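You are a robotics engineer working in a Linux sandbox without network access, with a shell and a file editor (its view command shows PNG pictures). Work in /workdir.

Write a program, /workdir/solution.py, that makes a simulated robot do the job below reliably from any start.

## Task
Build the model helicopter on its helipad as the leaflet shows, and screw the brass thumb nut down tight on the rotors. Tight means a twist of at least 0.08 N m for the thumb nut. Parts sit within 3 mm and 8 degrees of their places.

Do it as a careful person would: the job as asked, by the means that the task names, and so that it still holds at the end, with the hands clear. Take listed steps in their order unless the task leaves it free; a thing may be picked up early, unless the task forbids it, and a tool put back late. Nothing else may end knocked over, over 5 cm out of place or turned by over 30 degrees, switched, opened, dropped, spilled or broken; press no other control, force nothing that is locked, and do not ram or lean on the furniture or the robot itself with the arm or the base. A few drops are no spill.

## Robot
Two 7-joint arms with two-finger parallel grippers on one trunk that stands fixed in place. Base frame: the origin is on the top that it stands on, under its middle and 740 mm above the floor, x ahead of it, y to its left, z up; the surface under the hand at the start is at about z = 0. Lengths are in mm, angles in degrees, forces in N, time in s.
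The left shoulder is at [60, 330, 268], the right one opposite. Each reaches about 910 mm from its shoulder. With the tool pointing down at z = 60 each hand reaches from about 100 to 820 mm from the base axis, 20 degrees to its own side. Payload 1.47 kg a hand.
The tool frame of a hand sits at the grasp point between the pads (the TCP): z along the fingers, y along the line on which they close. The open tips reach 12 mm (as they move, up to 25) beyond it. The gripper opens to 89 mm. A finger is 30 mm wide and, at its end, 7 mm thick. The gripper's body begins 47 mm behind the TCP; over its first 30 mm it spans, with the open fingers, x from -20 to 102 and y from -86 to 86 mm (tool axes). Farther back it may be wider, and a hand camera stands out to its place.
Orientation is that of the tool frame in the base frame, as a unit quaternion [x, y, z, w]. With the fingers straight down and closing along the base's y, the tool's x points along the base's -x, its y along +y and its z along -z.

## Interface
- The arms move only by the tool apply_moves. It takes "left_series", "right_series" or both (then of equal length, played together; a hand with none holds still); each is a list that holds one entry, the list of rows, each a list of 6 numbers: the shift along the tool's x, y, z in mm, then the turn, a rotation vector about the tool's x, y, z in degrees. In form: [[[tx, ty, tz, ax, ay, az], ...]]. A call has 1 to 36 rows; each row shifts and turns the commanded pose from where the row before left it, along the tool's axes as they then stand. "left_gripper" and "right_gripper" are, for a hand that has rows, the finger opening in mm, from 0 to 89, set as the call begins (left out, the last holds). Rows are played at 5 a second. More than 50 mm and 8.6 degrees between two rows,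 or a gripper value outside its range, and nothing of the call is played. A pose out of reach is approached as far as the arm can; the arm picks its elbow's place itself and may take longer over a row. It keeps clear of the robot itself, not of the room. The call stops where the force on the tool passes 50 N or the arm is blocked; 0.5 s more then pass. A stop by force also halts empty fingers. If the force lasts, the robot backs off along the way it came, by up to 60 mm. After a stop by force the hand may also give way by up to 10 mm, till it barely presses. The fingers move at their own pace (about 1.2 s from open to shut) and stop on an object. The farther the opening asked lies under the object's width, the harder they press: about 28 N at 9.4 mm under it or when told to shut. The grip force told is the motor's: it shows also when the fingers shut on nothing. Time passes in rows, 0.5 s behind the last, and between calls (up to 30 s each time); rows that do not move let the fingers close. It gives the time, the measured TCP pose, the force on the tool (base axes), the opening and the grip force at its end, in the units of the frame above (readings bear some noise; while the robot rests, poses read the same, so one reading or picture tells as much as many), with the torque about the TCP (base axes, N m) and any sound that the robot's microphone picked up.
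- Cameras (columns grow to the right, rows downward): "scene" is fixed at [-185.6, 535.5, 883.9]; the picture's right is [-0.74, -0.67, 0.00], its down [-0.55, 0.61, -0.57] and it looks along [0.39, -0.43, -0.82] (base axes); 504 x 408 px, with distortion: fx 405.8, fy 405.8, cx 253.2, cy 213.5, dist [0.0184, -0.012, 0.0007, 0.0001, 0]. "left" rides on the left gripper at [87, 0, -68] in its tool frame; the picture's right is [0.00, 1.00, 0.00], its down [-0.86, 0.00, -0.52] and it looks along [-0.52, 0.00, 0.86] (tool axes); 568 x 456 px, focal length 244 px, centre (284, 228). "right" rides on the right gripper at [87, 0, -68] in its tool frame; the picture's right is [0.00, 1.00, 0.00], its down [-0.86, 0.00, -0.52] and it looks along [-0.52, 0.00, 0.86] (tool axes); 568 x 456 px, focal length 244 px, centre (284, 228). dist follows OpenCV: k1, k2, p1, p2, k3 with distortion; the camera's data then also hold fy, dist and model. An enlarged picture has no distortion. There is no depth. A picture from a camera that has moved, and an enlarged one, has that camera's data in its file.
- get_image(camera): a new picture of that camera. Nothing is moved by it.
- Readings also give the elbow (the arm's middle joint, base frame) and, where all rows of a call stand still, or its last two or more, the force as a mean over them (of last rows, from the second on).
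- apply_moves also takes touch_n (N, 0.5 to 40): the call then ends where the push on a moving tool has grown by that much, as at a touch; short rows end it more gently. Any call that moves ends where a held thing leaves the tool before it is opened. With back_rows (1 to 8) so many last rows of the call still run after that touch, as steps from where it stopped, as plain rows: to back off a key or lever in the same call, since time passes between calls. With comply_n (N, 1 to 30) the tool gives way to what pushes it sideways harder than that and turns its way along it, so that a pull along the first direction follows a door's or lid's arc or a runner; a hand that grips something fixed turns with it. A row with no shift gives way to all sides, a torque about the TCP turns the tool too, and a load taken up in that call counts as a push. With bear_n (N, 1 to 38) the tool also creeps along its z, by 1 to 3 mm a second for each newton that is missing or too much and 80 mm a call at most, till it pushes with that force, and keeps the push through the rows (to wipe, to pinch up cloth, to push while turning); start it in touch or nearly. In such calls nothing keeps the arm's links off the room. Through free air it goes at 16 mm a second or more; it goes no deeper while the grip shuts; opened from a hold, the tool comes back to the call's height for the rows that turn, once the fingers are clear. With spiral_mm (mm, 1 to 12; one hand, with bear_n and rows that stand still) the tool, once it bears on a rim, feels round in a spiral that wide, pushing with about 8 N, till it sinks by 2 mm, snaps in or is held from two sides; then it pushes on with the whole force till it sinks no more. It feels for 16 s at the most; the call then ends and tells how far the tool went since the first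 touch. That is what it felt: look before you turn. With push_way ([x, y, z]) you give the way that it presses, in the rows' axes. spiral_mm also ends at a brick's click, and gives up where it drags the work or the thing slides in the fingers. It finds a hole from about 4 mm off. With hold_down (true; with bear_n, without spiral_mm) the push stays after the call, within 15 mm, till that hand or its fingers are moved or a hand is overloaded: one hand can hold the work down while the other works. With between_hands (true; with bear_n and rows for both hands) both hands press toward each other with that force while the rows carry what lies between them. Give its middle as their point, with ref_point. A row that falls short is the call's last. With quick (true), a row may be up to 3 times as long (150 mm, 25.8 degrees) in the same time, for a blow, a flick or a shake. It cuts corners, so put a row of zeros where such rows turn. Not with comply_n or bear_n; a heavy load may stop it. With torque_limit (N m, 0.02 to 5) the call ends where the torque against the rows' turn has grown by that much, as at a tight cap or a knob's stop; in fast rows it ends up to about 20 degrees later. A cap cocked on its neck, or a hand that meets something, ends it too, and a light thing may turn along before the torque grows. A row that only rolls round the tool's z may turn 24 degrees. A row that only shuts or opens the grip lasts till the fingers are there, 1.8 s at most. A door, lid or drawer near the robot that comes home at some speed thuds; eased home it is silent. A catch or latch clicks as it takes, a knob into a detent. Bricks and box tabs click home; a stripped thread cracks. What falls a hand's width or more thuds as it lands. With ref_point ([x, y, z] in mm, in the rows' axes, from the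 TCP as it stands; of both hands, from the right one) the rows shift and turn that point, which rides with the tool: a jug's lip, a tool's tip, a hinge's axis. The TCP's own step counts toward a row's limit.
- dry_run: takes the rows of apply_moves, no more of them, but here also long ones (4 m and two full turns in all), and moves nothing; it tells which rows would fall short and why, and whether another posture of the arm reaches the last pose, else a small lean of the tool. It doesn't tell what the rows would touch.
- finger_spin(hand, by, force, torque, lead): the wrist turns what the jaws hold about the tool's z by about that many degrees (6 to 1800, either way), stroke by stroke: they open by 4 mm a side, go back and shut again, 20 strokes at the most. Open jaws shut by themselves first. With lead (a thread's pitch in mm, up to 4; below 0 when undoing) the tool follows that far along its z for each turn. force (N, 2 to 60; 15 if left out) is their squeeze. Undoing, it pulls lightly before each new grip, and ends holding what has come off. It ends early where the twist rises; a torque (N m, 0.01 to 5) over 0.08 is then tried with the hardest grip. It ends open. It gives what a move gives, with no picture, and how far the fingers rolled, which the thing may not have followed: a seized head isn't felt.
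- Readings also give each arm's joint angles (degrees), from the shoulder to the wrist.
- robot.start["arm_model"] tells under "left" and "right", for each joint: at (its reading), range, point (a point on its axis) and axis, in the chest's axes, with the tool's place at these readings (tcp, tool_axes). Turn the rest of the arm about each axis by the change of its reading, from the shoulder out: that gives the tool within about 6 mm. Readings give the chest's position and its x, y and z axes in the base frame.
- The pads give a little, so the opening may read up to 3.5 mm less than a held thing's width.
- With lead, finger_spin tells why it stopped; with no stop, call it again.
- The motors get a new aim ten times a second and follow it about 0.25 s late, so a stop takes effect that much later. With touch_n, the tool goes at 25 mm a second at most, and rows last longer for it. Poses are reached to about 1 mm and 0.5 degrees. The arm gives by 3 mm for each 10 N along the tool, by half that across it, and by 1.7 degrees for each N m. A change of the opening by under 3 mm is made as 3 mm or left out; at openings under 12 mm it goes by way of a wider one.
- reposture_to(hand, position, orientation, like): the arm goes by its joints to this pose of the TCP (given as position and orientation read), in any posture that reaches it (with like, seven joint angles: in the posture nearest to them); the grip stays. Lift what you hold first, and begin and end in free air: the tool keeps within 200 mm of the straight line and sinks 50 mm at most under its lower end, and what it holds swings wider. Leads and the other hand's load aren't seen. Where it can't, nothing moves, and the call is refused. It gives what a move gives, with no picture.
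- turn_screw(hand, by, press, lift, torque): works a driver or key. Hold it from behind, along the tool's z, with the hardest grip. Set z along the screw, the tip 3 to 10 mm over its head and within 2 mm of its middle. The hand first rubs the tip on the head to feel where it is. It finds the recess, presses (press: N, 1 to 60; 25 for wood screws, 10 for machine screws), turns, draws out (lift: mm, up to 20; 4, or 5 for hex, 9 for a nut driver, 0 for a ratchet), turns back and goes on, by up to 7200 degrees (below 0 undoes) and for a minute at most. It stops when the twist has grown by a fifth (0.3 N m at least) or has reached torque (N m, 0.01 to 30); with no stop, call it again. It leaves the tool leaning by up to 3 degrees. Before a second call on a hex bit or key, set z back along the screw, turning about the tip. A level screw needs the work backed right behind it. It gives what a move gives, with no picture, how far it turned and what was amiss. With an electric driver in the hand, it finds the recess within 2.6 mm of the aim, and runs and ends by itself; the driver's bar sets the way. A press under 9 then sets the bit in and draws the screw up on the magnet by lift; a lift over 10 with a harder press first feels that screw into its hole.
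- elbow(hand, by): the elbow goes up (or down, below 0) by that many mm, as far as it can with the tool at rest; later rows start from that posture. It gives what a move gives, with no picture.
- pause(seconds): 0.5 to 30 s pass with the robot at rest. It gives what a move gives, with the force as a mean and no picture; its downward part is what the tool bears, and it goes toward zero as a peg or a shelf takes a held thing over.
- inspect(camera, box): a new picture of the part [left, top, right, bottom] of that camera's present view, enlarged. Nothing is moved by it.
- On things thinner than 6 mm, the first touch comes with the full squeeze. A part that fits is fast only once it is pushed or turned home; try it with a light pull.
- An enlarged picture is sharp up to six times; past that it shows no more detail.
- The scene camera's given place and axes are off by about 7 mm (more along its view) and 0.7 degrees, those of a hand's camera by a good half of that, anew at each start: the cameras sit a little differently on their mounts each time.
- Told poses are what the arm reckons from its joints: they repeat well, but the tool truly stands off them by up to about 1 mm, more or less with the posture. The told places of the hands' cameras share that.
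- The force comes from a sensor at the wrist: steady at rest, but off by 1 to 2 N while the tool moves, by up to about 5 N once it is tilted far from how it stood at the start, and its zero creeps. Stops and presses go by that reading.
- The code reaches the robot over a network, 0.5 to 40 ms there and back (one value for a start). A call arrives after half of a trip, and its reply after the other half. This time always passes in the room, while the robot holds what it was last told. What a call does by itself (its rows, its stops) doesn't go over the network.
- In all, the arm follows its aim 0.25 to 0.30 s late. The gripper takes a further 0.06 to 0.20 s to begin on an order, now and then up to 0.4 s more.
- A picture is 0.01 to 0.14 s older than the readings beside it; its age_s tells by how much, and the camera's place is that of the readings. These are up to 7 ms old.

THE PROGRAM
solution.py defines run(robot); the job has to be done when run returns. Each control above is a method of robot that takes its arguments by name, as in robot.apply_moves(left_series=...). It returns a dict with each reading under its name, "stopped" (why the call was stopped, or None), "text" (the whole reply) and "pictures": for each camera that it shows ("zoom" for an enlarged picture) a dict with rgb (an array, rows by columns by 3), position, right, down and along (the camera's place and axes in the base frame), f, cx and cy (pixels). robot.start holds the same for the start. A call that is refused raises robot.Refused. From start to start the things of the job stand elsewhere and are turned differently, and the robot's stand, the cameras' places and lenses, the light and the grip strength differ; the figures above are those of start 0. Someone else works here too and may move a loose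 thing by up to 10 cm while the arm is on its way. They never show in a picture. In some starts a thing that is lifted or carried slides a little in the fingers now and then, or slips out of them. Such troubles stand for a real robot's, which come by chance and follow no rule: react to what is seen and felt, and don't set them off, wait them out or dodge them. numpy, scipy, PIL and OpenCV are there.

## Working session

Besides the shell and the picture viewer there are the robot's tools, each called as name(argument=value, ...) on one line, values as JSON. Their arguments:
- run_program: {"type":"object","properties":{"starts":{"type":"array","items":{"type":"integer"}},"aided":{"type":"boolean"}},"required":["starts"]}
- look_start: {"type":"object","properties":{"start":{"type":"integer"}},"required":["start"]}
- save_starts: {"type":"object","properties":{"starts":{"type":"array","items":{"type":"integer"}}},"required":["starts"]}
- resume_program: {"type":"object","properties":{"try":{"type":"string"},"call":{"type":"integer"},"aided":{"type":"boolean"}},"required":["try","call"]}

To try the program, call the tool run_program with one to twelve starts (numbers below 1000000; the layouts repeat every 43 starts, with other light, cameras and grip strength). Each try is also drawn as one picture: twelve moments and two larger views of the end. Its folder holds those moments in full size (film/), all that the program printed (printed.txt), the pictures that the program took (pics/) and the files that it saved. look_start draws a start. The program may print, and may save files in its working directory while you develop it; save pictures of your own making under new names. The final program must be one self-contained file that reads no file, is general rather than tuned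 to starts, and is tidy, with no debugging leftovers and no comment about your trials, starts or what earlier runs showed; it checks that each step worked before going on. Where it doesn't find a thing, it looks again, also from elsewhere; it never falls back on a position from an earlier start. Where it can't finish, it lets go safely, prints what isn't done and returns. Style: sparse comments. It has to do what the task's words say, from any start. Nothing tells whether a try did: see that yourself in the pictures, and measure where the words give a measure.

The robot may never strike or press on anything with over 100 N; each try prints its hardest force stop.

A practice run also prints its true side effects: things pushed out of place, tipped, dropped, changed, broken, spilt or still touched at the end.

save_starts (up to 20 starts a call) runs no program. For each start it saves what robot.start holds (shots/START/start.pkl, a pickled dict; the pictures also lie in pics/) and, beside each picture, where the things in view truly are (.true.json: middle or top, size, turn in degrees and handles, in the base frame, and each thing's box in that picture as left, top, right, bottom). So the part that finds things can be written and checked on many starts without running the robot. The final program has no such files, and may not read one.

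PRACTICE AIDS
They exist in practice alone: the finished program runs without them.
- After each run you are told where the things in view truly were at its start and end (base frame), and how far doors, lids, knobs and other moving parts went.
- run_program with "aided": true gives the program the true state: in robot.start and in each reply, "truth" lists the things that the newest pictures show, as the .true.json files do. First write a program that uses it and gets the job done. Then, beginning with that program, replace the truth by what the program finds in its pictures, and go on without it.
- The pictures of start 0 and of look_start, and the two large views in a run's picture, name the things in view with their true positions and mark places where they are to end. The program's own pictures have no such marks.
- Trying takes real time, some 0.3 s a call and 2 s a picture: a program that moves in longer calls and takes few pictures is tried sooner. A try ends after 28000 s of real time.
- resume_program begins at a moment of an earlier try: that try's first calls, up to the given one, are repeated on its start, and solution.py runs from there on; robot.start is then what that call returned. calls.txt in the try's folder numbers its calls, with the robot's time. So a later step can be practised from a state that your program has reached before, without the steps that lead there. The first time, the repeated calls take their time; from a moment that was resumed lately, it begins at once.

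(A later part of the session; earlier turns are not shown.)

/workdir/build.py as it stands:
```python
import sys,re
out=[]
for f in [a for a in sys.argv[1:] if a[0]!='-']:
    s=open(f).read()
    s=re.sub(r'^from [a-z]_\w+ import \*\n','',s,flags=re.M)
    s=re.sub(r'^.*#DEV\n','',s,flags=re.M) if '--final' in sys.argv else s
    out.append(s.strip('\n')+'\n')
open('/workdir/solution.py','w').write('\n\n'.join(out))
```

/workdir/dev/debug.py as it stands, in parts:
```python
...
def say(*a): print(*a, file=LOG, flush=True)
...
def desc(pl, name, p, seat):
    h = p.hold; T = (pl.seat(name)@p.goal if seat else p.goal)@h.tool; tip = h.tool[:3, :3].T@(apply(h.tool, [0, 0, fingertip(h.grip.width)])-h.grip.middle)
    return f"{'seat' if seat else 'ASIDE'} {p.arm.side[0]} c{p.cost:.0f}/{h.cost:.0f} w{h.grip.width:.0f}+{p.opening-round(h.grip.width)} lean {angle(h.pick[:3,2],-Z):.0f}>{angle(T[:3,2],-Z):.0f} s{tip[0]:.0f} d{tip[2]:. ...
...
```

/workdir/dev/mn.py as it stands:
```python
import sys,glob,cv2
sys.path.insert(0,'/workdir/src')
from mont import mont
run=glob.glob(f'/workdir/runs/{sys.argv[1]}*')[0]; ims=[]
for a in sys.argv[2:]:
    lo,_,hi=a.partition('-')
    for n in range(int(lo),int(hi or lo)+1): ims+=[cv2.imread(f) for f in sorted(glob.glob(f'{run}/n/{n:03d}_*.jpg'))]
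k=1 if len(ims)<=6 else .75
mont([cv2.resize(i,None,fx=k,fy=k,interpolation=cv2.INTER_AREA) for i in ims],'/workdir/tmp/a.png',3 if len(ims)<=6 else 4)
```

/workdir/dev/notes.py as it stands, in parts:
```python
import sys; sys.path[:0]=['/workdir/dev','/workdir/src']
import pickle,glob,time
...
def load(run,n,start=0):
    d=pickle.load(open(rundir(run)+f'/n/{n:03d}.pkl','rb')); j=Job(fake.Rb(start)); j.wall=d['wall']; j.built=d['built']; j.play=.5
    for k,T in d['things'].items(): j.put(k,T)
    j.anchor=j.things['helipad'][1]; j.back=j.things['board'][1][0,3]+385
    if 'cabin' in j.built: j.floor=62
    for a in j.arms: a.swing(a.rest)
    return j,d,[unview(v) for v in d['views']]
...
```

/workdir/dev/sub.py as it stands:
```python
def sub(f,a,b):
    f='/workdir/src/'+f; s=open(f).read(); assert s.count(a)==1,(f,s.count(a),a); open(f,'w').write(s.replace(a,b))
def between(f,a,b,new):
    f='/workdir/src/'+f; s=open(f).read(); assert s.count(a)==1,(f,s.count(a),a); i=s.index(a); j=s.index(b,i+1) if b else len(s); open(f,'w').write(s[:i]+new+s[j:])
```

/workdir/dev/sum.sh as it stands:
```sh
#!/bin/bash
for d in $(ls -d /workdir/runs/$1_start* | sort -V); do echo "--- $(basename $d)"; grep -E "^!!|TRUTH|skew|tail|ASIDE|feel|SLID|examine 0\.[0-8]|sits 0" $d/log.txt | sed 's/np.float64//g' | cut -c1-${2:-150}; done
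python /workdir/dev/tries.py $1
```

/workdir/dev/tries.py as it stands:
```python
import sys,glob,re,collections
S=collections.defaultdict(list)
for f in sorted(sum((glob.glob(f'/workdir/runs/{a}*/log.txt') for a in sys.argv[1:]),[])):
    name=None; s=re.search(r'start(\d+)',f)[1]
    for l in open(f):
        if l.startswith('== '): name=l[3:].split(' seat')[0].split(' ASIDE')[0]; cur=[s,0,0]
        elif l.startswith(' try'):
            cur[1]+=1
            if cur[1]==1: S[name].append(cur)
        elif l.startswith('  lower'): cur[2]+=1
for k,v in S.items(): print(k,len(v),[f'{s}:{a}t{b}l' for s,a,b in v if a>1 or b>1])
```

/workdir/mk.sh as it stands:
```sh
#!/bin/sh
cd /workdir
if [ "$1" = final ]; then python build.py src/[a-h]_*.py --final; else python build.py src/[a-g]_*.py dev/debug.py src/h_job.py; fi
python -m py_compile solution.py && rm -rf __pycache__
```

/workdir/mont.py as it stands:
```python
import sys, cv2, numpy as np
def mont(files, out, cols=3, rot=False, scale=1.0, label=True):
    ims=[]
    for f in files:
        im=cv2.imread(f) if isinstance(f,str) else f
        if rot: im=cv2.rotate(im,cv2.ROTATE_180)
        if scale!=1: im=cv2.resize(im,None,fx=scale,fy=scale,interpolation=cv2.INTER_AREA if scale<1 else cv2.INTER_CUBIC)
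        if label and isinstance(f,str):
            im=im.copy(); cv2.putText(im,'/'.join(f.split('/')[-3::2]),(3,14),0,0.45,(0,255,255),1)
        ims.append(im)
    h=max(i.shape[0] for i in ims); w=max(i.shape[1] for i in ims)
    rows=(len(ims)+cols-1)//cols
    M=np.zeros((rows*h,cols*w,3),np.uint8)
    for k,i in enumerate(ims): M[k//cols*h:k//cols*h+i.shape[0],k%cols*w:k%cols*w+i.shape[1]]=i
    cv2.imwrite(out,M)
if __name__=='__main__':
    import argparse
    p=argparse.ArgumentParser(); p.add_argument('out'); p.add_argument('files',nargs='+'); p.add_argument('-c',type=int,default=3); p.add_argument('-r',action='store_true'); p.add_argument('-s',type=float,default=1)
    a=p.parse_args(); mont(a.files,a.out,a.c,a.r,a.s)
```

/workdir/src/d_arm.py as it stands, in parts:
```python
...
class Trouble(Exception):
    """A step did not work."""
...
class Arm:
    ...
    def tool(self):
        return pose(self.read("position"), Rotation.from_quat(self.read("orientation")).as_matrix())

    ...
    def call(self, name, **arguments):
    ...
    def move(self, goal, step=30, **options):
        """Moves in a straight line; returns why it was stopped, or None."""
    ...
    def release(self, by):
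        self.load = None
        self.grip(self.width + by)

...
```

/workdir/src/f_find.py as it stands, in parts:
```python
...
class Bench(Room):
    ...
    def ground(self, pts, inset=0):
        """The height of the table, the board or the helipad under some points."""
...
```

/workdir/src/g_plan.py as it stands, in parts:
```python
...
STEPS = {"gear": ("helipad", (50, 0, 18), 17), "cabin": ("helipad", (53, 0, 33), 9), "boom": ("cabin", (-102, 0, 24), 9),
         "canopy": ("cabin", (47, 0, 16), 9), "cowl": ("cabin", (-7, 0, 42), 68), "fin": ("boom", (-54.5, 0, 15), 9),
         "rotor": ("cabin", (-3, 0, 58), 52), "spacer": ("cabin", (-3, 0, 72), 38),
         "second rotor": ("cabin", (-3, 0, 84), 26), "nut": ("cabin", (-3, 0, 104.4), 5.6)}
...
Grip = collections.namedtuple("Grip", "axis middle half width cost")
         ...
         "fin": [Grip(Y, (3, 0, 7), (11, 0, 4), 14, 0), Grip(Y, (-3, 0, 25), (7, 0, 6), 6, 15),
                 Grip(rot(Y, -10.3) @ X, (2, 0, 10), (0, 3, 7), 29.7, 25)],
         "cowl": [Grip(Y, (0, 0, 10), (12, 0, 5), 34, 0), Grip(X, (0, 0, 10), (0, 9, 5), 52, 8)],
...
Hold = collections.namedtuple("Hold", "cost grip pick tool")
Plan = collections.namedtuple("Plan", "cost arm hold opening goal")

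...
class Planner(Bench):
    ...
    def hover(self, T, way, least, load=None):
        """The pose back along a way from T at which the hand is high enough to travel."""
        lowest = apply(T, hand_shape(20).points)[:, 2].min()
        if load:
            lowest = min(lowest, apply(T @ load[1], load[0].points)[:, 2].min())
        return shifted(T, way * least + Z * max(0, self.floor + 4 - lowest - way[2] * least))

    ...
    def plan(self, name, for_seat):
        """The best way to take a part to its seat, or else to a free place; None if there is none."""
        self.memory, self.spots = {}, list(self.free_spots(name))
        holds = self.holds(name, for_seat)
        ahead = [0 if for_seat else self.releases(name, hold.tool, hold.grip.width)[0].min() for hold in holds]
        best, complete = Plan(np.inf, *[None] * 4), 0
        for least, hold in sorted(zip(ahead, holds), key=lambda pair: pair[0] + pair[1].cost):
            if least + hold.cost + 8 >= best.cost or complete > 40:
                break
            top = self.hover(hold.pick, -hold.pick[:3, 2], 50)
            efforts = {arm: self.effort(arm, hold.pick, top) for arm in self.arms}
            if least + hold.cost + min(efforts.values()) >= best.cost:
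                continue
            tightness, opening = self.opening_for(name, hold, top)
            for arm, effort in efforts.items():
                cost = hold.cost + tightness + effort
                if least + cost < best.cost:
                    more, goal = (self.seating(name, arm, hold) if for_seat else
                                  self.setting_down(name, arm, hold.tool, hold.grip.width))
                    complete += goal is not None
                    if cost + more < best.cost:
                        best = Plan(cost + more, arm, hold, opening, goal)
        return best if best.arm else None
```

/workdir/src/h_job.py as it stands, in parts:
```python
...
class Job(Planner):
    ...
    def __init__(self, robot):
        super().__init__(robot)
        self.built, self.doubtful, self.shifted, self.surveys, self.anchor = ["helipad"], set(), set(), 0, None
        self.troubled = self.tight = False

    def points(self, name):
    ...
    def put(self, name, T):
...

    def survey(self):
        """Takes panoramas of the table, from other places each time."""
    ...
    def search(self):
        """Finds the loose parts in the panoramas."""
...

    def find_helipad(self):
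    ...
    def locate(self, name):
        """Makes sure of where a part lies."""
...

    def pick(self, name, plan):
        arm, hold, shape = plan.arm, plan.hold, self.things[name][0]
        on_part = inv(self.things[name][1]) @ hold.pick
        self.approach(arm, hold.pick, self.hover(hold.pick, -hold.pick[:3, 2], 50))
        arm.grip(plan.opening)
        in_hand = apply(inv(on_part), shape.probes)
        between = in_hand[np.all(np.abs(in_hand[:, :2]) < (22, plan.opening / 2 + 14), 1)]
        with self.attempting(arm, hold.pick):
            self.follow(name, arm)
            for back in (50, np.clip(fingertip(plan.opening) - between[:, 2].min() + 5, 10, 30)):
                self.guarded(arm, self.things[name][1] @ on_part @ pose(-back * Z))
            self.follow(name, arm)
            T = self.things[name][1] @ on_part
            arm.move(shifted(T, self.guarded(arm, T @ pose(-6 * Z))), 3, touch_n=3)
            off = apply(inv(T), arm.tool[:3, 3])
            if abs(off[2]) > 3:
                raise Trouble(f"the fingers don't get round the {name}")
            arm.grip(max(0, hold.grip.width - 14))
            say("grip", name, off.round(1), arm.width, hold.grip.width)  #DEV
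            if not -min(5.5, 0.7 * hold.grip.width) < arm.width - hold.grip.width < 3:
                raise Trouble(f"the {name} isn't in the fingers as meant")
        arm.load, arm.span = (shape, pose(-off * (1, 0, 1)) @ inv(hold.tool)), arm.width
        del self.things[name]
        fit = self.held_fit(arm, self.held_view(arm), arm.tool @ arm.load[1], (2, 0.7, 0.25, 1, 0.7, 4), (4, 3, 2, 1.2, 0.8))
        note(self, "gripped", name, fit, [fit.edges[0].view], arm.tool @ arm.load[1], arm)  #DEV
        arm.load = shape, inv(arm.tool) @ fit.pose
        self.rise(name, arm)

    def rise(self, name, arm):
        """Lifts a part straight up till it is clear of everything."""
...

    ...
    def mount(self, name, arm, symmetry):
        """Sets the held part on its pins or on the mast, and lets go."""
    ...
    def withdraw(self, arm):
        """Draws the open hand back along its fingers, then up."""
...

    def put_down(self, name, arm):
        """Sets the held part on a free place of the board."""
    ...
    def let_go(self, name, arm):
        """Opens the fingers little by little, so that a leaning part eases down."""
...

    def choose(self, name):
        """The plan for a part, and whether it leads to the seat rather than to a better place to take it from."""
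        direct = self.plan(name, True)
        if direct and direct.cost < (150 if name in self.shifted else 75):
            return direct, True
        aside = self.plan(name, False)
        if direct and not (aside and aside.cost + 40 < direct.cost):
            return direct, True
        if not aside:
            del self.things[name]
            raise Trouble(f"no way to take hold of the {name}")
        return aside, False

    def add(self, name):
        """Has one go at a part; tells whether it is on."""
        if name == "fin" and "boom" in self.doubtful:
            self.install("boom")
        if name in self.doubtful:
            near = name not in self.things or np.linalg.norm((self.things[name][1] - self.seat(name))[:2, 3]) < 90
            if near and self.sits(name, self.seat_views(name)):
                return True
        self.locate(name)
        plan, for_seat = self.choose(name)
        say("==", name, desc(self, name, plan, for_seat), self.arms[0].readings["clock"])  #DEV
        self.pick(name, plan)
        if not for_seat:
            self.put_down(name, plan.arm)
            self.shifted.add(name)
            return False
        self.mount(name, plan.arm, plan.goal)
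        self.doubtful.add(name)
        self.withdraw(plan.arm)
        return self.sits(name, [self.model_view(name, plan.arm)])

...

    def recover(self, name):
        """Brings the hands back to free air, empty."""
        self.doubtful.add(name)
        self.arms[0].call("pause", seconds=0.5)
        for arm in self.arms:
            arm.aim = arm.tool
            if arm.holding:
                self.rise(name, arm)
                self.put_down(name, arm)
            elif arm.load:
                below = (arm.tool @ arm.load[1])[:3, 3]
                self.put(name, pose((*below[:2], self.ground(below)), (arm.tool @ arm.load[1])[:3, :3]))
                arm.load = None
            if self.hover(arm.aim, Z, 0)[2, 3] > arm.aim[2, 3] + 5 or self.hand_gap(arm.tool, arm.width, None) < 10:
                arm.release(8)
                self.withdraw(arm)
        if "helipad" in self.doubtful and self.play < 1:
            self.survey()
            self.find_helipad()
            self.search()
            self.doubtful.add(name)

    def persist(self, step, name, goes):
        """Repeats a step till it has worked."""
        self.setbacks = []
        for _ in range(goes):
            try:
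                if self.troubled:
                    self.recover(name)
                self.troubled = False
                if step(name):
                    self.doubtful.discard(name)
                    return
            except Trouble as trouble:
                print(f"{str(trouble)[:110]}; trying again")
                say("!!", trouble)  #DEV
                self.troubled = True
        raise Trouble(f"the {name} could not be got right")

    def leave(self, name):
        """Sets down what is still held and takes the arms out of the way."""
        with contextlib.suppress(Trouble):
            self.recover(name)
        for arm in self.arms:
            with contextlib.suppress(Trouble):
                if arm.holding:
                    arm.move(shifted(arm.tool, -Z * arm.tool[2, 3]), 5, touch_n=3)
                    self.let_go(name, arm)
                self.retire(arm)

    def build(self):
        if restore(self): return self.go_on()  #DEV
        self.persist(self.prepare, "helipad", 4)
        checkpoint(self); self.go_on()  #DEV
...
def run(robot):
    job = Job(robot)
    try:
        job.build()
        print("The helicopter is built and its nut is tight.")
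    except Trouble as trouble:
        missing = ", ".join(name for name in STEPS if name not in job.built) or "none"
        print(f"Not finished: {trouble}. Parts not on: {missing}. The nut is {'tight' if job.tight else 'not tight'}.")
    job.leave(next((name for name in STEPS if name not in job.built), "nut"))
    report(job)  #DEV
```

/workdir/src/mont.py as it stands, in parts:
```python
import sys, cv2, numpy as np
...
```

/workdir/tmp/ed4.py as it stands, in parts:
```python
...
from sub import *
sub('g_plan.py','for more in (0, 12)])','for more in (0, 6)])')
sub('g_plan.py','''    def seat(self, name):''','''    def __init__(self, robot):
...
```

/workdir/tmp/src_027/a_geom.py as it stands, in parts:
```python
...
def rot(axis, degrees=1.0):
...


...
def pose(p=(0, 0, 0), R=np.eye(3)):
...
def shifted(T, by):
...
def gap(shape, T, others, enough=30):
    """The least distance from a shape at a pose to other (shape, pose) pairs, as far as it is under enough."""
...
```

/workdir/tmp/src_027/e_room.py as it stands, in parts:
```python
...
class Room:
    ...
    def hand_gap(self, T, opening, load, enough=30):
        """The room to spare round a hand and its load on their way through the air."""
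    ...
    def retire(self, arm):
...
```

View /workdir/tmp/a.png

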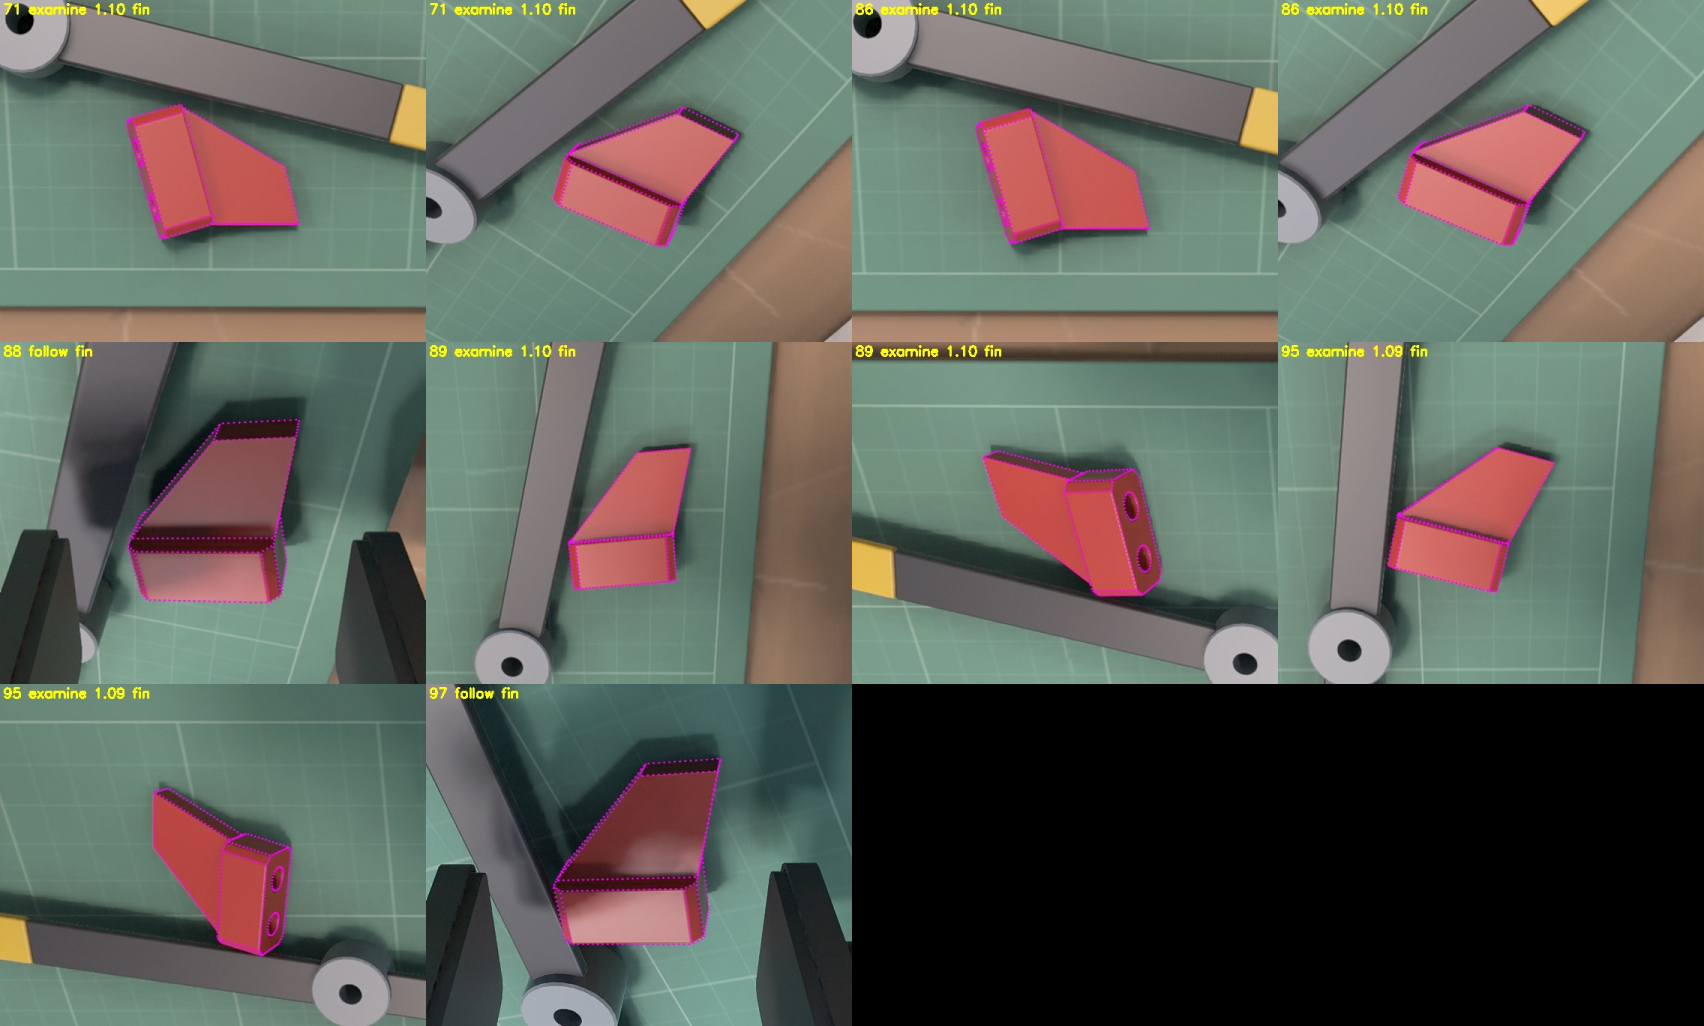

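```bash
cd /workdir && python - <<'E'
import sys; sys.path.insert(0,'dev')
from sub import *
f='h_job.py'
between(f,'    def choose(self, name):','    def add(self','''    def best_plan(self, name):
        """The plan that leads to the seat or, if that is awkward, to a better place to take the part from."""
        direct = self.plan(name, True)
        if direct.cost < (150 if name in self.shifted else 75):
            return direct
        aside = self.plan(name, False)
        return aside if aside.cost + 40 < direct.cost else direct

    def choose(self, name):
        """The plan for a part, or first for a loose one that is in its way."""
        plan = self.best_plan(name)
        loose = [other for other in STEPS if other in self.things and other not in (name, *self.built)]
        for room, other in sorted((gap(*self.things[name], [self.things[other]], 45), other) for other in loose):
            if plan.cost > 100 and room < 45:
                thing = self.things.pop(other)
                eased = self.best_plan(name)
                self.things[other] = thing
                say("crowded by", other, round(room), plan.cost, eased.cost)  #DEV
                if eased.cost + 40 <= plan.cost:
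                    self.locate(other)
                    clearing = self.plan(other, False)
                    if clearing.cost < plan.cost:
                        return clearing
        if np.isinf(plan.cost):
            del self.things[name]
            raise Trouble(f"no way to take hold of the {name}")
        return plan

''')
between(f,'        plan, for_seat = self.choose(name)\n','        self.mount(name','''        plan = self.choose(name)
        say("==", plan.name, desc(self, plan.name, plan, plan.for_seat), self.arms[0].readings["clock"])  #DEV
        self.pick(plan)
        if not plan.for_seat:
            self.put_down(plan.name, plan.arm)
            self.shifted.add(plan.name)
            return False
''')
sub(f,'''    def pick(self, name, plan):
        arm, hold, shape = plan.arm, plan.hold, self.things[name][0]
''','''    def pick(self, plan):
        name, arm, hold, shape = plan.name, plan.arm, plan.hold, self.things[plan.name][0]
        self.handled = name
''')
sub(f,'''        self.troubled = self.tight = False
''','''        self.handled, self.troubled, self.tight = "gear", False, False
''')
between(f,'    def recover(self, name):','    def persist(','''    def recover(self):
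        """Brings the hands back to free air, empty."""
        name = self.handled
        self.doubtful.add(name)
        self.arms[0].call("pause", seconds=0.5)
        for arm in self.arms:
            arm.aim = arm.tool
            if arm.holding:
                self.rise(name, arm)
                self.put_down(name, arm)
            elif arm.load:
                below = (arm.tool @ arm.load[1])[:3, 3]
                self.put(name, pose((*below[:2], self.ground(below)), (arm.tool @ arm.load[1])[:3, :3]))
                arm.load = None
            if self.hover(arm.aim, Z, 0)[2, 3] > arm.aim[2, 3] + 5 or self.hand_gap(arm.tool, arm.width, None) < 10:
                arm.release(8)
                self.withdraw(arm)
        if "helipad" in self.doubtful and self.play < 1:
            self.survey()
            self.find_helipad()
            self.search()
            self.doubtful.add(name)

''')
sub(f,'''                    self.recover(name)
                self.troubled = False
''','''                    self.recover()
                    self.doubtful.add(name)
                self.troubled = False
''')
between(f,'    def leave(self, name):','    def build(','''    def leave(self):
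        """Sets down what is still held and takes the arms out of the way."""
        with contextlib.suppress(Trouble):
            self.recover()
        for arm in self.arms:
            with contextlib.suppress(Trouble):
                if arm.holding:
                    arm.move(shifted(arm.tool, -Z * arm.tool[2, 3]), 5, touch_n=3)
                    self.let_go(self.handled, arm)
                self.retire(arm)

''')
sub(f,'job.leave(next((name for name in STEPS if name not in job.built), "nut"))','job.leave()')
g='g_plan.py'
sub(g,'Plan = collections.namedtuple("Plan", "cost arm hold opening goal")','Plan = collections.namedtuple("Plan", "cost name for_seat arm hold opening goal", defaults=[None] * 6)')
sub(g,'or else to a free place; None if there is none."""','or else to a free place; its cost is infinite if there is none."""')
sub(g,'Plan(np.inf, *[None] * 4), 0','Plan(np.inf), 0')
sub(g,'best = Plan(cost + more, arm, hold, opening, goal)\n        return best if best.arm else None','best = Plan(cost + more, name, for_seat, arm, hold, opening, goal)\n        return best')
sub(g,'''Grip(rot(Y, -10.3) @ X, (2, 0, 10), (0, 3, 7), 29.7, 25)],''','''Grip(rot(Y, -10.3) @ X, (2, 0, 10), (0, 3, 7), 29.7, 25), Grip(Z, (-7, 0, 16.5), (4, 3, 0), 33, 45)],''')
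E
grep -n "doubtful" src/h_job.py | cut -c1-160
```

```text
42:        self.built, self.doubtful, self.shifted, self.surveys, self.anchor = ["helipad"], set(), set(), 0, None
70:        self.doubtful = {name for name in loose if self.merits.get(name, 0) < 0.95 or kind_of(name) == "rotor"}
138:        if name in self.things and name not in self.doubtful and self.things[name][1][2, 2] > 0.9999:
149:        self.doubtful.discard(name)
282:            self.doubtful.add("helipad")
291:                self.doubtful.add("boom")
374:        self.doubtful.add(name)
435:        if name == "fin" and "boom" in self.doubtful:
437:        if name in self.doubtful:
450:        self.doubtful.add(name)
458:            self.doubtful.add(name)
525:        if name in self.doubtful:
557:        self.doubtful.discard("nut")
562:        self.doubtful.add(name)
576:        if "helipad" in self.doubtful and self.play < 1:
580:            self.doubtful.add(name)
589:                    self.doubtful.add(name)
592:                    self.doubtful.discard(name)
```

```bash
cd /workdir && cat > tmp/t20.py <<'E'
import sys; sys.path.insert(0,'/workdir/dev')
from notes import *
for n in (71,86):
    j,d,v=load('037_start20',n); j.put('fin',d['pose']); j.locate=lambda name:0
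    t=time.time(); p=j.choose('fin'); print(p.name,desc(j,p.name,p,p.for_seat),time.time()-t)
E
python tmp/t20.py
```

```text
crowded by rotor 4 230.54016957054034 120.98664371928064
rotor ASIDE r c17/2 w22+16 lean 0>3 s0 d6.0 at [337.52  36.05   8.  ] 5.565037965774536
crowded by rotor 4 207.85563211982094 120.98357660754255
rotor ASIDE l c154/54 w22+16 lean 50>68 s11 d2.2 at [337.7   36.43  21.99] 5.419300317764282
```

```bash
cd /workdir && ./mk.sh
```

```text
(no output)
```

run_program(starts=[21,22,23,24,25,26], aided=true)

```text
start 21: the program ran to its end; ended at 769 s after 504 calls; force stops 0; side effects: none; picture: runs/038_start21/film.png
truly, at the start (base frame, mm): helipad middle [234.0, 27.0, 37.0], turned 91.0 degrees; landing gear middle [201.0, 434.0, 16.0], turned -174.0 degrees; cabin middle [296.0, 405.0, 63.0], turned -90.0 degrees; canopy middle [207.0, -247.0, 21.0], turned -126.0 degrees; tail boom middle [425.0, 347.0, 23.0], turned -71.0 degrees; tail fin middle [193.0, -166.0, 25.0], turned 155.0 degrees; engine cowl middle [363.0, -56.0, 16.0], turned 1.0 degrees; rotor middle [428.0, 41.0, 15.0], turned -92.0 degrees; rotor middle [484.0, -212.0, 7.0], turned 16.0 degrees; rotor spacer middle [210.0, 308.0, 14.0], turned 138.0 degrees; thumb nut middle [359.0, 28.0, 15.0], turned 175.0 degrees; helicopter leaflet middle [603.0, 72.0, 133.0], turned -91.0 degrees; helicopter project board middle [317.0, 103.0, 6.0], turned -90.0 degrees
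truly, at the end (base frame, mm): helipad middle [233.0, 27.0, 37.0], turned 91.0 degrees; landing gear middle [232.0, 77.0, 34.0], turned 91.0 degrees; cabin middle [233.0, 80.0, 96.0], turned 92.0 degrees; canopy middle [231.0, 127.0, 70.0], turned 92.0 degrees; tail boom middle [234.0, -22.0, 77.0], turned 90.0 degrees; tail fin middle [235.0, -76.0, 97.0], turned 90.0 degrees; engine cowl middle [232.0, 73.0, 91.0], turned 92.0 degrees; rotor middle [233.0, 77.0, 106.0], turned 93.0 degrees; rotor middle [232.0, 77.0, 132.0], turned 91.0 degrees; thumb nut middle [233.0, 77.0, 146.0], turned -90.0 degrees
the boom isn't where it was; trying again
The helicopter is built and its nut is tight.

start 22: the program ran to its end; ended at 692 s after 632 calls; force stops 13, the hardest at 57 N; side effects: none; picture: runs/038_start22/film.png
truly, at the start (base frame, mm): helipad middle [226.0, 6.0, 37.0], turned -124.0 degrees; landing gear middle [302.0, 211.0, 16.0], turned 38.0 degrees; cabin middle [307.0, 413.0, 60.0], turned -156.0 degrees; canopy middle [256.0, -302.0, 21.0], turned -115.0 degrees; tail boom middle [367.0, 309.0, 22.0], turned -177.0 degrees; tail fin middle [206.0, -367.0, 25.0], turned 6.0 degrees; engine cowl middle [349.0, -218.0, 16.0], turned -34.0 degrees; rotor middle [400.0, 25.0, 15.0], turned -90.0 degrees; rotor middle [437.0, -207.0, 15.0], turned -104.0 degrees; rotor spacer middle [411.0, 231.0, 14.0], turned -153.0 degrees; thumb nut middle [324.0, -357.0, 15.0], turned -51.0 degrees; helicopter leaflet middle [601.0, 65.0, 133.0], turned -89.0 degrees; helicopter project board middle [335.0, 5.0, 6.0], turned -90.0 degrees
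truly, at the end (base frame, mm): helipad middle [226.0, 5.0, 37.0], turned -124.0 degrees; landing gear middle [198.0, -37.0, 34.0], turned -123.0 degrees; cabin middle [365.0, -169.0, 63.0], turned 150.0 degrees; canopy middle [324.0, -145.0, 37.0], turned 150.0 degrees; tail boom middle [452.0, -222.0, 39.0], turned 147.0 degrees; tail fin middle [500.0, -253.0, 51.0], turned 148.0 degrees; engine cowl middle [371.0, -173.0, 58.0], turned 150.0 degrees; rotor middle [368.0, -170.0, 73.0], turned 151.0 degrees; rotor middle [368.0, -170.0, 99.0], turned 153.0 degrees; rotor spacer middle [368.0, -170.0, 86.0], turned 99.0 degrees; thumb nut middle [367.0, -170.0, 119.0], turned 136.0 degrees
the nut isn't where it was; trying again
the nut doesn't go on; trying again
the left arm was stopped: stopped (left hand): the force on the tool passed its limit at 50 N (the readings ar; trying again
the left arm was stopped: stopped (left hand): the force on the tool passed its limit at 50 N (the readings ar; trying again
the left hand was held up: stopped in row 2 (left hand): the force on the tool passed its limit at 56 N (the r; trying again
the left hand was held up: stopped in row 1 (left hand): the force on the tool passed its limit at 53 N (the r; trying again
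the left hand was held up: stopped in row 1 (left hand): the force on the tool passed its limit at 55 N (the r; trying again
the left hand was held up: stopped in row 2 (left hand): the force on the tool passed its limit at 55 N (the r; trying again
the left hand was held up: stopped in row 2 (left hand): the force on the tool passed its limit at 57 N (the r; trying again
the left hand was held up: stopped in row 1 (left hand): the force on the tool passed its limit at 52 N (the r; trying again
the left hand was held up: stopped in row 1 (left hand): the force on the tool changed by as much as was asked; trying again
the left hand was held up: stopped in row 2 (left hand): the force on the tool passed its limit at 55 N (the r; trying again
the left hand was held up: stopped in row 2 (left hand): the force on the tool passed its limit at 55 N (the r; trying again
the left hand was held up: stopped in row 2 (left hand): the force on the tool passed its limit at 52 N (the r; trying again
the left hand was held up: stopped in row 1 (left hand): the force on the tool changed by as much as was asked; trying again
the left hand was held up: stopped in row 1 (left hand): the force on the tool changed by as much as was asked; trying again
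the left hand was held up: stopped in row 2 (left hand): the force on the tool passed its limit at 53 N (the r; trying again
the left hand was held up: stopped in row 2 (left hand): the force on the tool changed by as much as was asked; trying again
the left hand was held up: stopped in row 1 (left hand): the force on the tool passed its limit at 52 N (the r; trying again
Not finished: the nut could not be got right. Parts not on: nut. The nut is not tight.

start 23: the program ran to its end; ended at 841 s after 560 calls; force stops 0; side effects: none; picture: runs/038_start23/film.png
truly, at the start (base frame, mm): helipad middle [183.0, 42.0, 35.0], turned -55.0 degrees; landing gear middle [212.0, 328.0, 16.0], turned -159.0 degrees; cabin middle [299.0, 356.0, 63.0], turned -90.0 degrees; canopy middle [192.0, -347.0, 16.0], turned -38.0 degrees; tail boom middle [413.0, 370.0, 20.0], turned 9.0 degrees; tail fin middle [195.0, -256.0, 25.0], turned 126.0 degrees; engine cowl middle [302.0, -243.0, 16.0], turned -34.0 degrees; rotor middle [435.0, 93.0, 15.0], turned 108.0 degrees; rotor middle [430.0, -262.0, 15.0], turned 44.0 degrees; rotor spacer middle [224.0, 423.0, 14.0], turned 4.0 degrees; thumb nut middle [442.0, -49.0, 15.0], turned -152.0 degrees; helicopter project board middle [318.0, 54.0, 6.0], turned -90.0 degrees; helicopter leaflet middle [615.0, 110.0, 133.0], turned -91.0 degrees
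truly, at the end (base frame, mm): helipad middle [182.0, 41.0, 35.0], turned -55.0 degrees; landing gear middle [211.0, 0.0, 33.0], turned -55.0 degrees; cabin middle [209.0, -2.0, 96.0], turned -54.0 degrees; canopy middle [238.0, -40.0, 71.0], turned -54.0 degrees; tail boom middle [151.0, 80.0, 74.0], turned -55.0 degrees; tail fin middle [118.0, 124.0, 91.0], turned -55.0 degrees; engine cowl middle [205.0, 3.0, 91.0], turned -54.0 degrees; rotor middle [206.0, 0.0, 106.0], turned 126.0 degrees; rotor middle [205.0, 0.0, 131.0], turned -54.0 degrees; thumb nut middle [205.0, 0.0, 146.0], turned -68.0 degrees
the left arm was stopped: stopped (left hand): the held thing left the tool; the commanded pose is now the mea; trying again
the left arm was stopped: stopped (left hand): the held thing left the tool; the commanded pose is now the mea; trying again
the nut didn't come up with the hand; trying again
The helicopter is built and its nut is tight.

start 24: the program ran to its end; ended at 1290 s after 1065 calls; force stops 0; side effects: none; picture: runs/038_start24/film.png
truly, at the start (base frame, mm): helipad middle [223.0, -16.0, 36.0], turned -54.0 degrees; landing gear middle [238.0, 276.0, 16.0], turned -66.0 degrees; cabin middle [336.0, 283.0, 63.0], turned -87.0 degrees; canopy middle [275.0, -383.0, 18.0], turned -137.0 degrees; tail boom middle [461.0, 230.0, 20.0], turned 81.0 degrees; tail fin middle [213.0, -313.0, 25.0], turned 56.0 degrees; engine cowl middle [456.0, -267.0, 16.0], turned 38.0 degrees; rotor middle [400.0, 25.0, 15.0], turned -90.0 degrees; rotor middle [473.0, -22.0, 15.0], turned -97.0 degrees; rotor spacer middle [398.0, 220.0, 14.0], turned -139.0 degrees; thumb nut middle [458.0, -190.0, 15.0], turned 136.0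 degrees; helicopter leaflet middle [613.0, -6.0, 133.0], turned -90.0 degrees; helicopter project board middle [335.0, 5.0, 6.0], turned -90.0 degrees
truly, at the end (base frame, mm): helipad middle [224.0, -16.0, 36.0], turned -54.0 degrees; landing gear middle [253.0, -57.0, 33.0], turned 126.0 degrees; cabin middle [254.0, -59.0, 96.0], turned -53.0 degrees; canopy middle [283.0, -96.0, 69.0], turned -53.0 degrees; tail boom middle [195.0, 23.0, 76.0], turned -55.0 degrees; tail fin middle [163.0, 68.0, 95.0], turned -54.0 degrees; engine cowl middle [250.0, -53.0, 90.0], turned -53.0 degrees; rotor middle [252.0, -56.0, 131.0], turned -52.0 degrees; rotor middle [252.0, -56.0, 105.0], turned -52.0 degrees; thumb nut middle [252.0, -56.0, 145.0], turned -113.0 degrees
the spacer doesn't go on; trying again
the spacer doesn't go on; trying again
the spacer didn't come up with the hand; trying again
the spacer doesn't go on; trying again
the spacer doesn't go on; trying again
the spacer doesn't go on; trying again
the spacer doesn't go on; trying again
The helicopter is built and its nut is tight.

start 25: the program ran to its end; ended at 781 s after 524 calls; force stops 0; side effects: none; picture: runs/038_start25/film.png
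truly, at the start (base frame, mm): helipad middle [211.0, 80.0, 35.0], turned 32.0 degrees; landing gear middle [273.0, 322.0, 16.0], turned -148.0 degrees; cabin middle [352.0, 476.0, 63.0], turned 151.0 degrees; canopy middle [289.0, -177.0, 21.0], turned -47.0 degrees; tail boom middle [412.0, 299.0, 22.0], turned 38.0 degrees; tail fin middle [270.0, -271.0, 25.0], turned 74.0 degrees; engine cowl middle [342.0, -87.0, 16.0], turned -35.0 degrees; rotor middle [401.0, 119.0, 15.0], turned -88.0 degrees; rotor middle [386.0, -249.0, 15.0], turned 102.0 degrees; rotor spacer middle [353.0, 396.0, 14.0], turned -25.0 degrees; thumb nut middle [432.0, -34.0, 15.0], turned -82.0 degrees; helicopter leaflet middle [613.0, 84.0, 133.0], turned -90.0 degrees; helicopter project board middle [337.0, 97.0, 6.0], turned -88.0 degrees
truly, at the end (base frame, mm): helipad middle [210.0, 80.0, 35.0], turned 32.0 degrees; landing gear middle [253.0, 107.0, 33.0], turned -148.0 degrees; cabin middle [254.0, 108.0, 95.0], turned 33.0 degrees; canopy middle [294.0, 134.0, 70.0], turned 33.0 degrees; tail boom middle [168.0, 54.0, 74.0], turned 32.0 degrees; tail fin middle [122.0, 26.0, 93.0], turned 31.0 degrees; engine cowl middle [248.0, 105.0, 90.0], turned 33.0 degrees; rotor middle [250.0, 107.0, 131.0], turned 34.0 degrees; rotor middle [251.0, 107.0, 105.0], turned -146.0 degrees; rotor spacer middle [251.0, 107.0, 118.0], turned 72.0 degrees; thumb nut middle [250.0, 107.0, 145.0], turned -44.0 degrees
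the boom isn't where it was; trying again
The helicopter is built and its nut is tight.

start 26: the program ran to its end; ended at 1020 s after 675 calls; force stops 0; side effects: none; picture: runs/038_start26/film.png
truly, at the start (base frame, mm): helipad middle [170.0, -21.0, 37.0], turned 85.0 degrees; landing gear middle [158.0, 218.0, 16.0], turned 151.0 degrees; cabin middle [218.0, 342.0, 63.0], turned -34.0 degrees; canopy middle [168.0, -383.0, 17.0], turned -30.0 degrees; tail boom middle [399.0, 345.0, 20.0], turned 149.0 degrees; tail fin middle [151.0, -309.0, 25.0], turned 104.0 degrees; engine cowl middle [396.0, -120.0, 16.0], turned -60.0 degrees; rotor middle [360.0, 79.0, 15.0], turned -52.0 degrees; rotor middle [358.0, -286.0, 15.0], turned -67.0 degrees; rotor spacer middle [370.0, 262.0, 14.0], turned -130.0 degrees; thumb nut middle [261.0, -89.0, 15.0], turned 12.0 degrees; helicopter leaflet middle [556.0, -14.0, 133.0], turned -91.0 degrees; helicopter project board middle [276.0, 9.0, 6.0], turned -91.0 degrees
truly, at the end (base frame, mm): helipad middle [170.0, -21.0, 37.0], turned 85.0 degrees; landing gear middle [174.0, 29.0, 34.0], turned -95.0 degrees; cabin middle [174.0, 32.0, 96.0], turned 86.0 degrees; canopy middle [177.0, 78.0, 70.0], turned 87.0 degrees; tail boom middle [166.0, -70.0, 77.0], turned 85.0 degrees; tail fin middle [161.0, -124.0, 97.0], turned 85.0 degrees; engine cowl middle [174.0, 25.0, 91.0], turned 87.0 degrees; rotor middle [174.0, 29.0, 106.0], turned -92.0 degrees; rotor middle [174.0, 29.0, 132.0], turned 88.0 degrees; thumb nut middle [174.0, 29.0, 146.0], turned 101.0 degrees
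the fin didn't come up with the hand; trying again
The helicopter is built and its nut is tight.
```

```bash
cd /workdir; dev/sum.sh 038 170 | grep -v "feel\|sits 0.9\|SLID"
```

```text
--- 038_start21
!! the boom isn't where it was
skew [(0.5), (-0.6)]
#105 sits 0.85 rotor s0.59 c0.64 n351 [0.57, 0.67] d[-0.2 -0.2 -0. ] r[0.9 0.  0.5]
skew [(0.5), (-0.2)]
tail -1.7
tail 0.6
TRUTH 10 gear 0.3/0; cabin 1.2/1; canopy 0.4/1; boom 0.8/-1; fin 1.0/-1; cowl 0.4/1; rotor 1.3/2; d rotor 0.6/0; spacer 1.3/0; nut 1.5/0 clock 769.0
--- 038_start22
!! the nut isn't where it was
#108 sits 0.48 nut s0.23 c0.65 n110 d[-0.8  0.1  0.2] r[-0.2 -0.7 -0.7]
!! the nut doesn't go on
!! the left arm was stopped: stopped (left hand): the force on the tool passed its limit at 50 N (the readings are from after the stop); the commanded pose is now the mea
!! the left arm was stopped: stopped (left hand): the force on the tool passed its limit at 50 N (the readings are from after the stop); the commanded pose is now the mea
!! the left hand was held up: stopped in row 2 (left hand): the force on the tool passed its limit at 56 N (the readings are from after the stop); the commanded pose is n
!! the left hand was held up: stopped in row 1 (left hand): the force on the tool passed its limit at 53 N (the readings are from after the stop); the commanded pose is n
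!! the left hand was held up: stopped in row 1 (left hand): the force on the tool passed its limit at 55 N (the readings are from after the stop); the commanded pose is n
!! the left hand was held up: stopped in row 2 (left hand): the force on the tool passed its limit at 55 N (the readings are from after the stop); the commanded pose is n
!! the left hand was held up: stopped in row 2 (left hand): the force on the tool passed its limit at 57 N (the readings are from after the stop); the commanded pose is n
!! the left hand was held up: stopped in row 1 (left hand): the force on the tool passed its limit at 52 N (the readings are from after the stop); the commanded pose is n
!! the left hand was held up: stopped in row 1 (left hand): the force on the tool changed by as much as was asked; the commanded pose now lies on the row's line, as far a
!! the left hand was held up: stopped in row 2 (left hand): the force on the tool passed its limit at 55 N (the readings are from after the stop); the commanded pose is n
!! the left hand was held up: stopped in row 2 (left hand): the force on the tool passed its limit at 55 N (the readings are from after the stop); the commanded pose is n
!! the left hand was held up: stopped in row 2 (left hand): the force on the tool passed its limit at 52 N (the readings are from after the stop); the commanded pose is n
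!! the left hand was held up: stopped in row 1 (left hand): the force on the tool changed by as much as was asked; the commanded pose now lies on the row's line, as far a
!! the left hand was held up: stopped in row 1 (left hand): the force on the tool changed by as much as was asked; the commanded pose now lies on the row's line, as far a
!! the left hand was held up: stopped in row 2 (left hand): the force on the tool passed its limit at 53 N (the readings are from after the stop); the commanded pose is n
!! the left hand was held up: stopped in row 2 (left hand): the force on the tool changed by as much as was asked; the commanded pose now lies on the row's line, as far a
!! the left hand was held up: stopped in row 1 (left hand): the force on the tool passed its limit at 52 N (the readings are from after the stop); the commanded pose is n
TRUTH 10 gear 0.5/1; cabin 215.5/-86; canopy 170.7/-86; boom 335.9/-89/TILT; fin 409.5/-88/TILT; cowl 223.2/-86; rotor 218.7/-85; rotor 216.3/-83; spacer 218.8/0; nut 217
--- 038_start23
!! the left arm was stopped: stopped (left hand): the held thing left the tool; the commanded pose is now the measured one
!! the left arm was stopped: stopped (left hand): the held thing left the tool; the commanded pose is now the measured one
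!! the nut didn't come up with the hand
skew [(12.6), (0.7)]
skew [(-0.2), (-0.7)]
skew [(0.8), (1.1)]
tail -1.2
TRUTH 9 gear 0.7/0; cabin 0.4/1; canopy 0.7/1; boom 0.9/0; fin 1.4/0; cowl 0.4/1; rotor 0.7/1; d rotor 1.0/1; nut 0.9/0 clock 840.9
--- 038_start24
#77 sits 0.48 rotor s0.28 c0.47 n244 d[ 0.3  0.2 -0.3] r[ 0.3  0.6 -2.6]
!! the spacer doesn't go on
!! the spacer doesn't go on
!! the spacer didn't come up with the hand
!! the spacer doesn't go on
!! the spacer doesn't go on
!! the spacer doesn't go on
!! the spacer doesn't go on
#143 examine 0.88 spacer s0.68 c0.51 n354 [0.7, 0.66] at [305.2 175.8  14. ] tilt 0
#156 sits 0.71 spacer s0.42 c0.77 n133 d[-1.  -0.1  1.2] r[ 0.3 -0.5  0.3]
skew [(0.4), (-0.1)]
skew [(2.5), (2.3)]
tail 1.8
tail 0.7
TRUTH 10 gear 0.7/0; cabin 0.7/1; canopy 1.7/1; boom 1.2/-1; fin 0.7/0; cowl 1.1/1; d rotor 1.2/2; rotor 1.2/2; spacer 1.1/0; nut 0.8/0 clock 1289.8
--- 038_start25
!! the boom isn't where it was
skew [(-1.1), (3.1)]
skew [(-0.3), (0.2)]
skew [(1.7), (2.6)]
tail -0.5
TRUTH 10 gear 0.7/0; cabin 0.9/1; canopy 0.8/1; boom 0.7/0; fin 1.5/-1; cowl 0.8/1; d rotor 0.6/2; rotor 0.7/2; spacer 0.9/0; nut 0.5/0 clock 780.7
--- 038_start26
#1 examine 0.85 gear s0.78 c0.07 n935 [0.73, 0.84] at [158.1 218.4  15.5] tilt 0
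== fin ASIDE l c144/108 w30+16 lean 20>17 s8 d-0.0 at [ 150.4 -309.4    8. ] 377.9
!! the fin didn't come up with the hand
== fin ASIDE l c139/108 w30+16 lean 20>17 s8 d-0.0 at [ 152.8 -317.     8. ] 426.3
#73 examine 0.85 rotor s0.74 c0.19 n797 [0.89, 0.6] at [ 357.7 -284.6   15. ] tilt 0
skew [(3.6), (1.5)]
#124 sits 0.84 rotor s0.68 c0.32 n386 [0.67, 0.69] d[-0.3  0.   0.3] r[-0.3 -0.3  1.3]
#126 sits 0.87 second rotor s0.73 c0.26 n636 [0.73, 0.73] d[-0.3 -0.1 -0.2] r[ 0.1 -0.8  0.5]
skew [(3.6), (0.5)]
skew [(0.9), (0.2)]
skew [(1.9), (2.2)]
tail 0.7
TRUTH 10 gear 0.5/0; cabin 0.6/1; canopy 1.9/2; boom 1.1/0; fin 1.2/0; cowl 0.4/2; rotor 0.5/3; d rotor 0.8/3; spacer 0.7/0; nut 1.1/0 clock 1019.5
gear 6 ['22:2t2l']
cabin 6 ['22:2t2l']
boom 6 ['24:6t6l']
canopy 6 []
cowl 6 ['22:2t2l', '24:5t5l', '26:2t2l']
fin 6 ['22:3t3l', '23:3t3l', '24:3t3l']
rotor 6 ['24:3t3l', '25:3t3l']
spacer 12 ['24:8t8l', '24:8t8l', '24:8t8l', '24:8t8l', '24:8t8l', '24:8t8l', '24:8t8l']
second rotor 6 ['24:1t5l', '26:2t2l']
nut 7 ['22:8t7l', '25:2t2l', '26:3t3l']
```

```bash
cd /workdir && awk '/checkpoint second rotor/{f=1} f{print}' runs/038_start22/log.txt | head -42 | cut -c1-140; python dev/mn.py 038_start22 108-118
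```

```text
checkpoint second rotor 505.1 cpu 48
== nut seat r c38/21 w26+16 lean 0>0 s8 d2.2 at [ 324.  -360.3    4.1] 505.1
#98 follow nut s0.17 c0.70 n110 d[ 0.7  1.1 -0. ] r[-0.   0.   0.4]
!! the nut isn't where it was
#99 examine 1.08 nut s0.88 c0.48 n228 [0.88, 0.88] at [ 323.6 -357.3   14.6] tilt 0
== nut seat r c22/12 w26+16 lean 10>10 s-4 d4.5 at [ 323.6 -357.3    8.1] 519.7
#100 follow nut s0.92 c0.72 n110 d[-0.3 -0.2  0. ] r[-0.  -0.   0.9]
#101 follow nut s0.92 c0.56 n105 d[-0.3  0.1  0. ] r[-0.  -0.  -2.5]
grip nut [ 0.6 -0.2  0.2] 25.1 25.5
#102 gripped nut s0.93 c0.54 n79 d[0.4 0.5 0.1] r[ 0.6 -0.1 -0. ]
#103 SLID 0.72 nut s0.93 c0.79 n87 d[-0.3  0.  -2.3] r[-0.3 -0.3 -0. ]
#104 pad  s0.79 c0.00 n703 d[-0.6  0.5 -0.1] r[-0.4  0.   0. ]
#105 held nut s0.92 c0.78 n86 d[ 0. -0.  0.] r[-0.  -0.1  0. ]
#106 pad  s0.78 c0.00 n1222 [0.79, 0.76] d[0.2 0.2 0.1] r[ 0.   0.1 -0. ]
 try 0 [-0.2 -0.   0. ] None
  lower 0.4 [-0.7  0.2 -0.4] [0.3 0.4] stopped in row 5
#107 pad  s0.59 c0.00 n713 d[-1.3  0.1  0.1] r[-0.1 -0.3  0. ]
#108 sits 0.48 nut s0.23 c0.65 n110 d[-0.8  0.1  0.2] r[-0.2 -0.7 -0.7]
#109 pad  s0.69 c0.00 n559 [0.77, 0.61] d[-1.1 -0.6 -1.6] r[-0.3 -1.2  0.2]
#110 sits 1.03 nut s0.84 c0.66 n227 [0.8, 0.87] d[-1.7  0.4  3. ] r[-0.1 -1.9  2.1]
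#111 examine 0.96 nut s0.90 c0.70 n227 [0.89, 0.9] at [190.3 -35.5 150.3] tilt 3
== nut seat l c2/2 w26+16 lean 3>1 s0 d4.5 at [190.6 -35.6 143.8] 560.9
#112 follow nut s0.88 c0.64 n110 d[ 2.2  0.6 -0. ] r[0.  0.  0.6]
#113 follow nut s0.91 c0.75 n109 d[ 0.5  0.2 -0. ] r[0.  0.  0.5]
grip nut [ 0.5 -0.7 -0.1] 25.9 25.5
#114 gripped nut s0.92 c0.73 n94 d[0.2 0.5 0.2] r[-0.4  0.3 -0. ]
#115 held nut s0.90 c0.72 n94 d[-0.2  0.1  0. ] r[-0.  -0.3  0. ]
#116 pad  s0.42 c0.00 n694 d[2.4 0.8 1.8] r[ 0.4  1.1 -0.1]
#117 held nut s0.91 c0.73 n94 d[-0. -0.  0.] r[-0.  -0.1  0. ]
#118 pad  s0.45 c0.00 n1202 [0.44, 0.46] d[0.2 0.  0.1] r[0.  0.1 0. ]
 try 0 [ 0.1 -0.3 -0. ] None
  lower 9.5 [ 0.8 -0.6 -1.8] [-0.4  0.2] stopped in row 3
#119 held nut s0.89 c0.72 n94 d[ 0.2 -0.1  0. ] r[ 0.2 -0.1  0. ]
#120 pad  s0.45 c0.00 n1744 [0.43, 0.46, 0.45] d[ 0.1  0.1 -0.1] r[-0.1  0.2  0. ]
 try 1 [-0.4  0.3 -0. ] None
  lower 9.1 [ 0.7 -1.  -1.1] [ 0.5 -0.2] stopped in row 3
 try 2 [ 0.4  0.  -0. ] None
  lower 9.4 [ 0.8 -0.2 -1.3] [-0.6  0.1] stopped in row 2
 try 3 [-0.2 -0.1 -0. ] None
  lower 9.1 [ 1.  -0.3 -1.3] [ 0.4 -0. ] stopped in row 3
 try 4 [-0.4 -0.1 -0. ] None
  lower 9.2 [ 0.9 -0.1 -1. ] [0.4 0. ] stopped in row 3
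```

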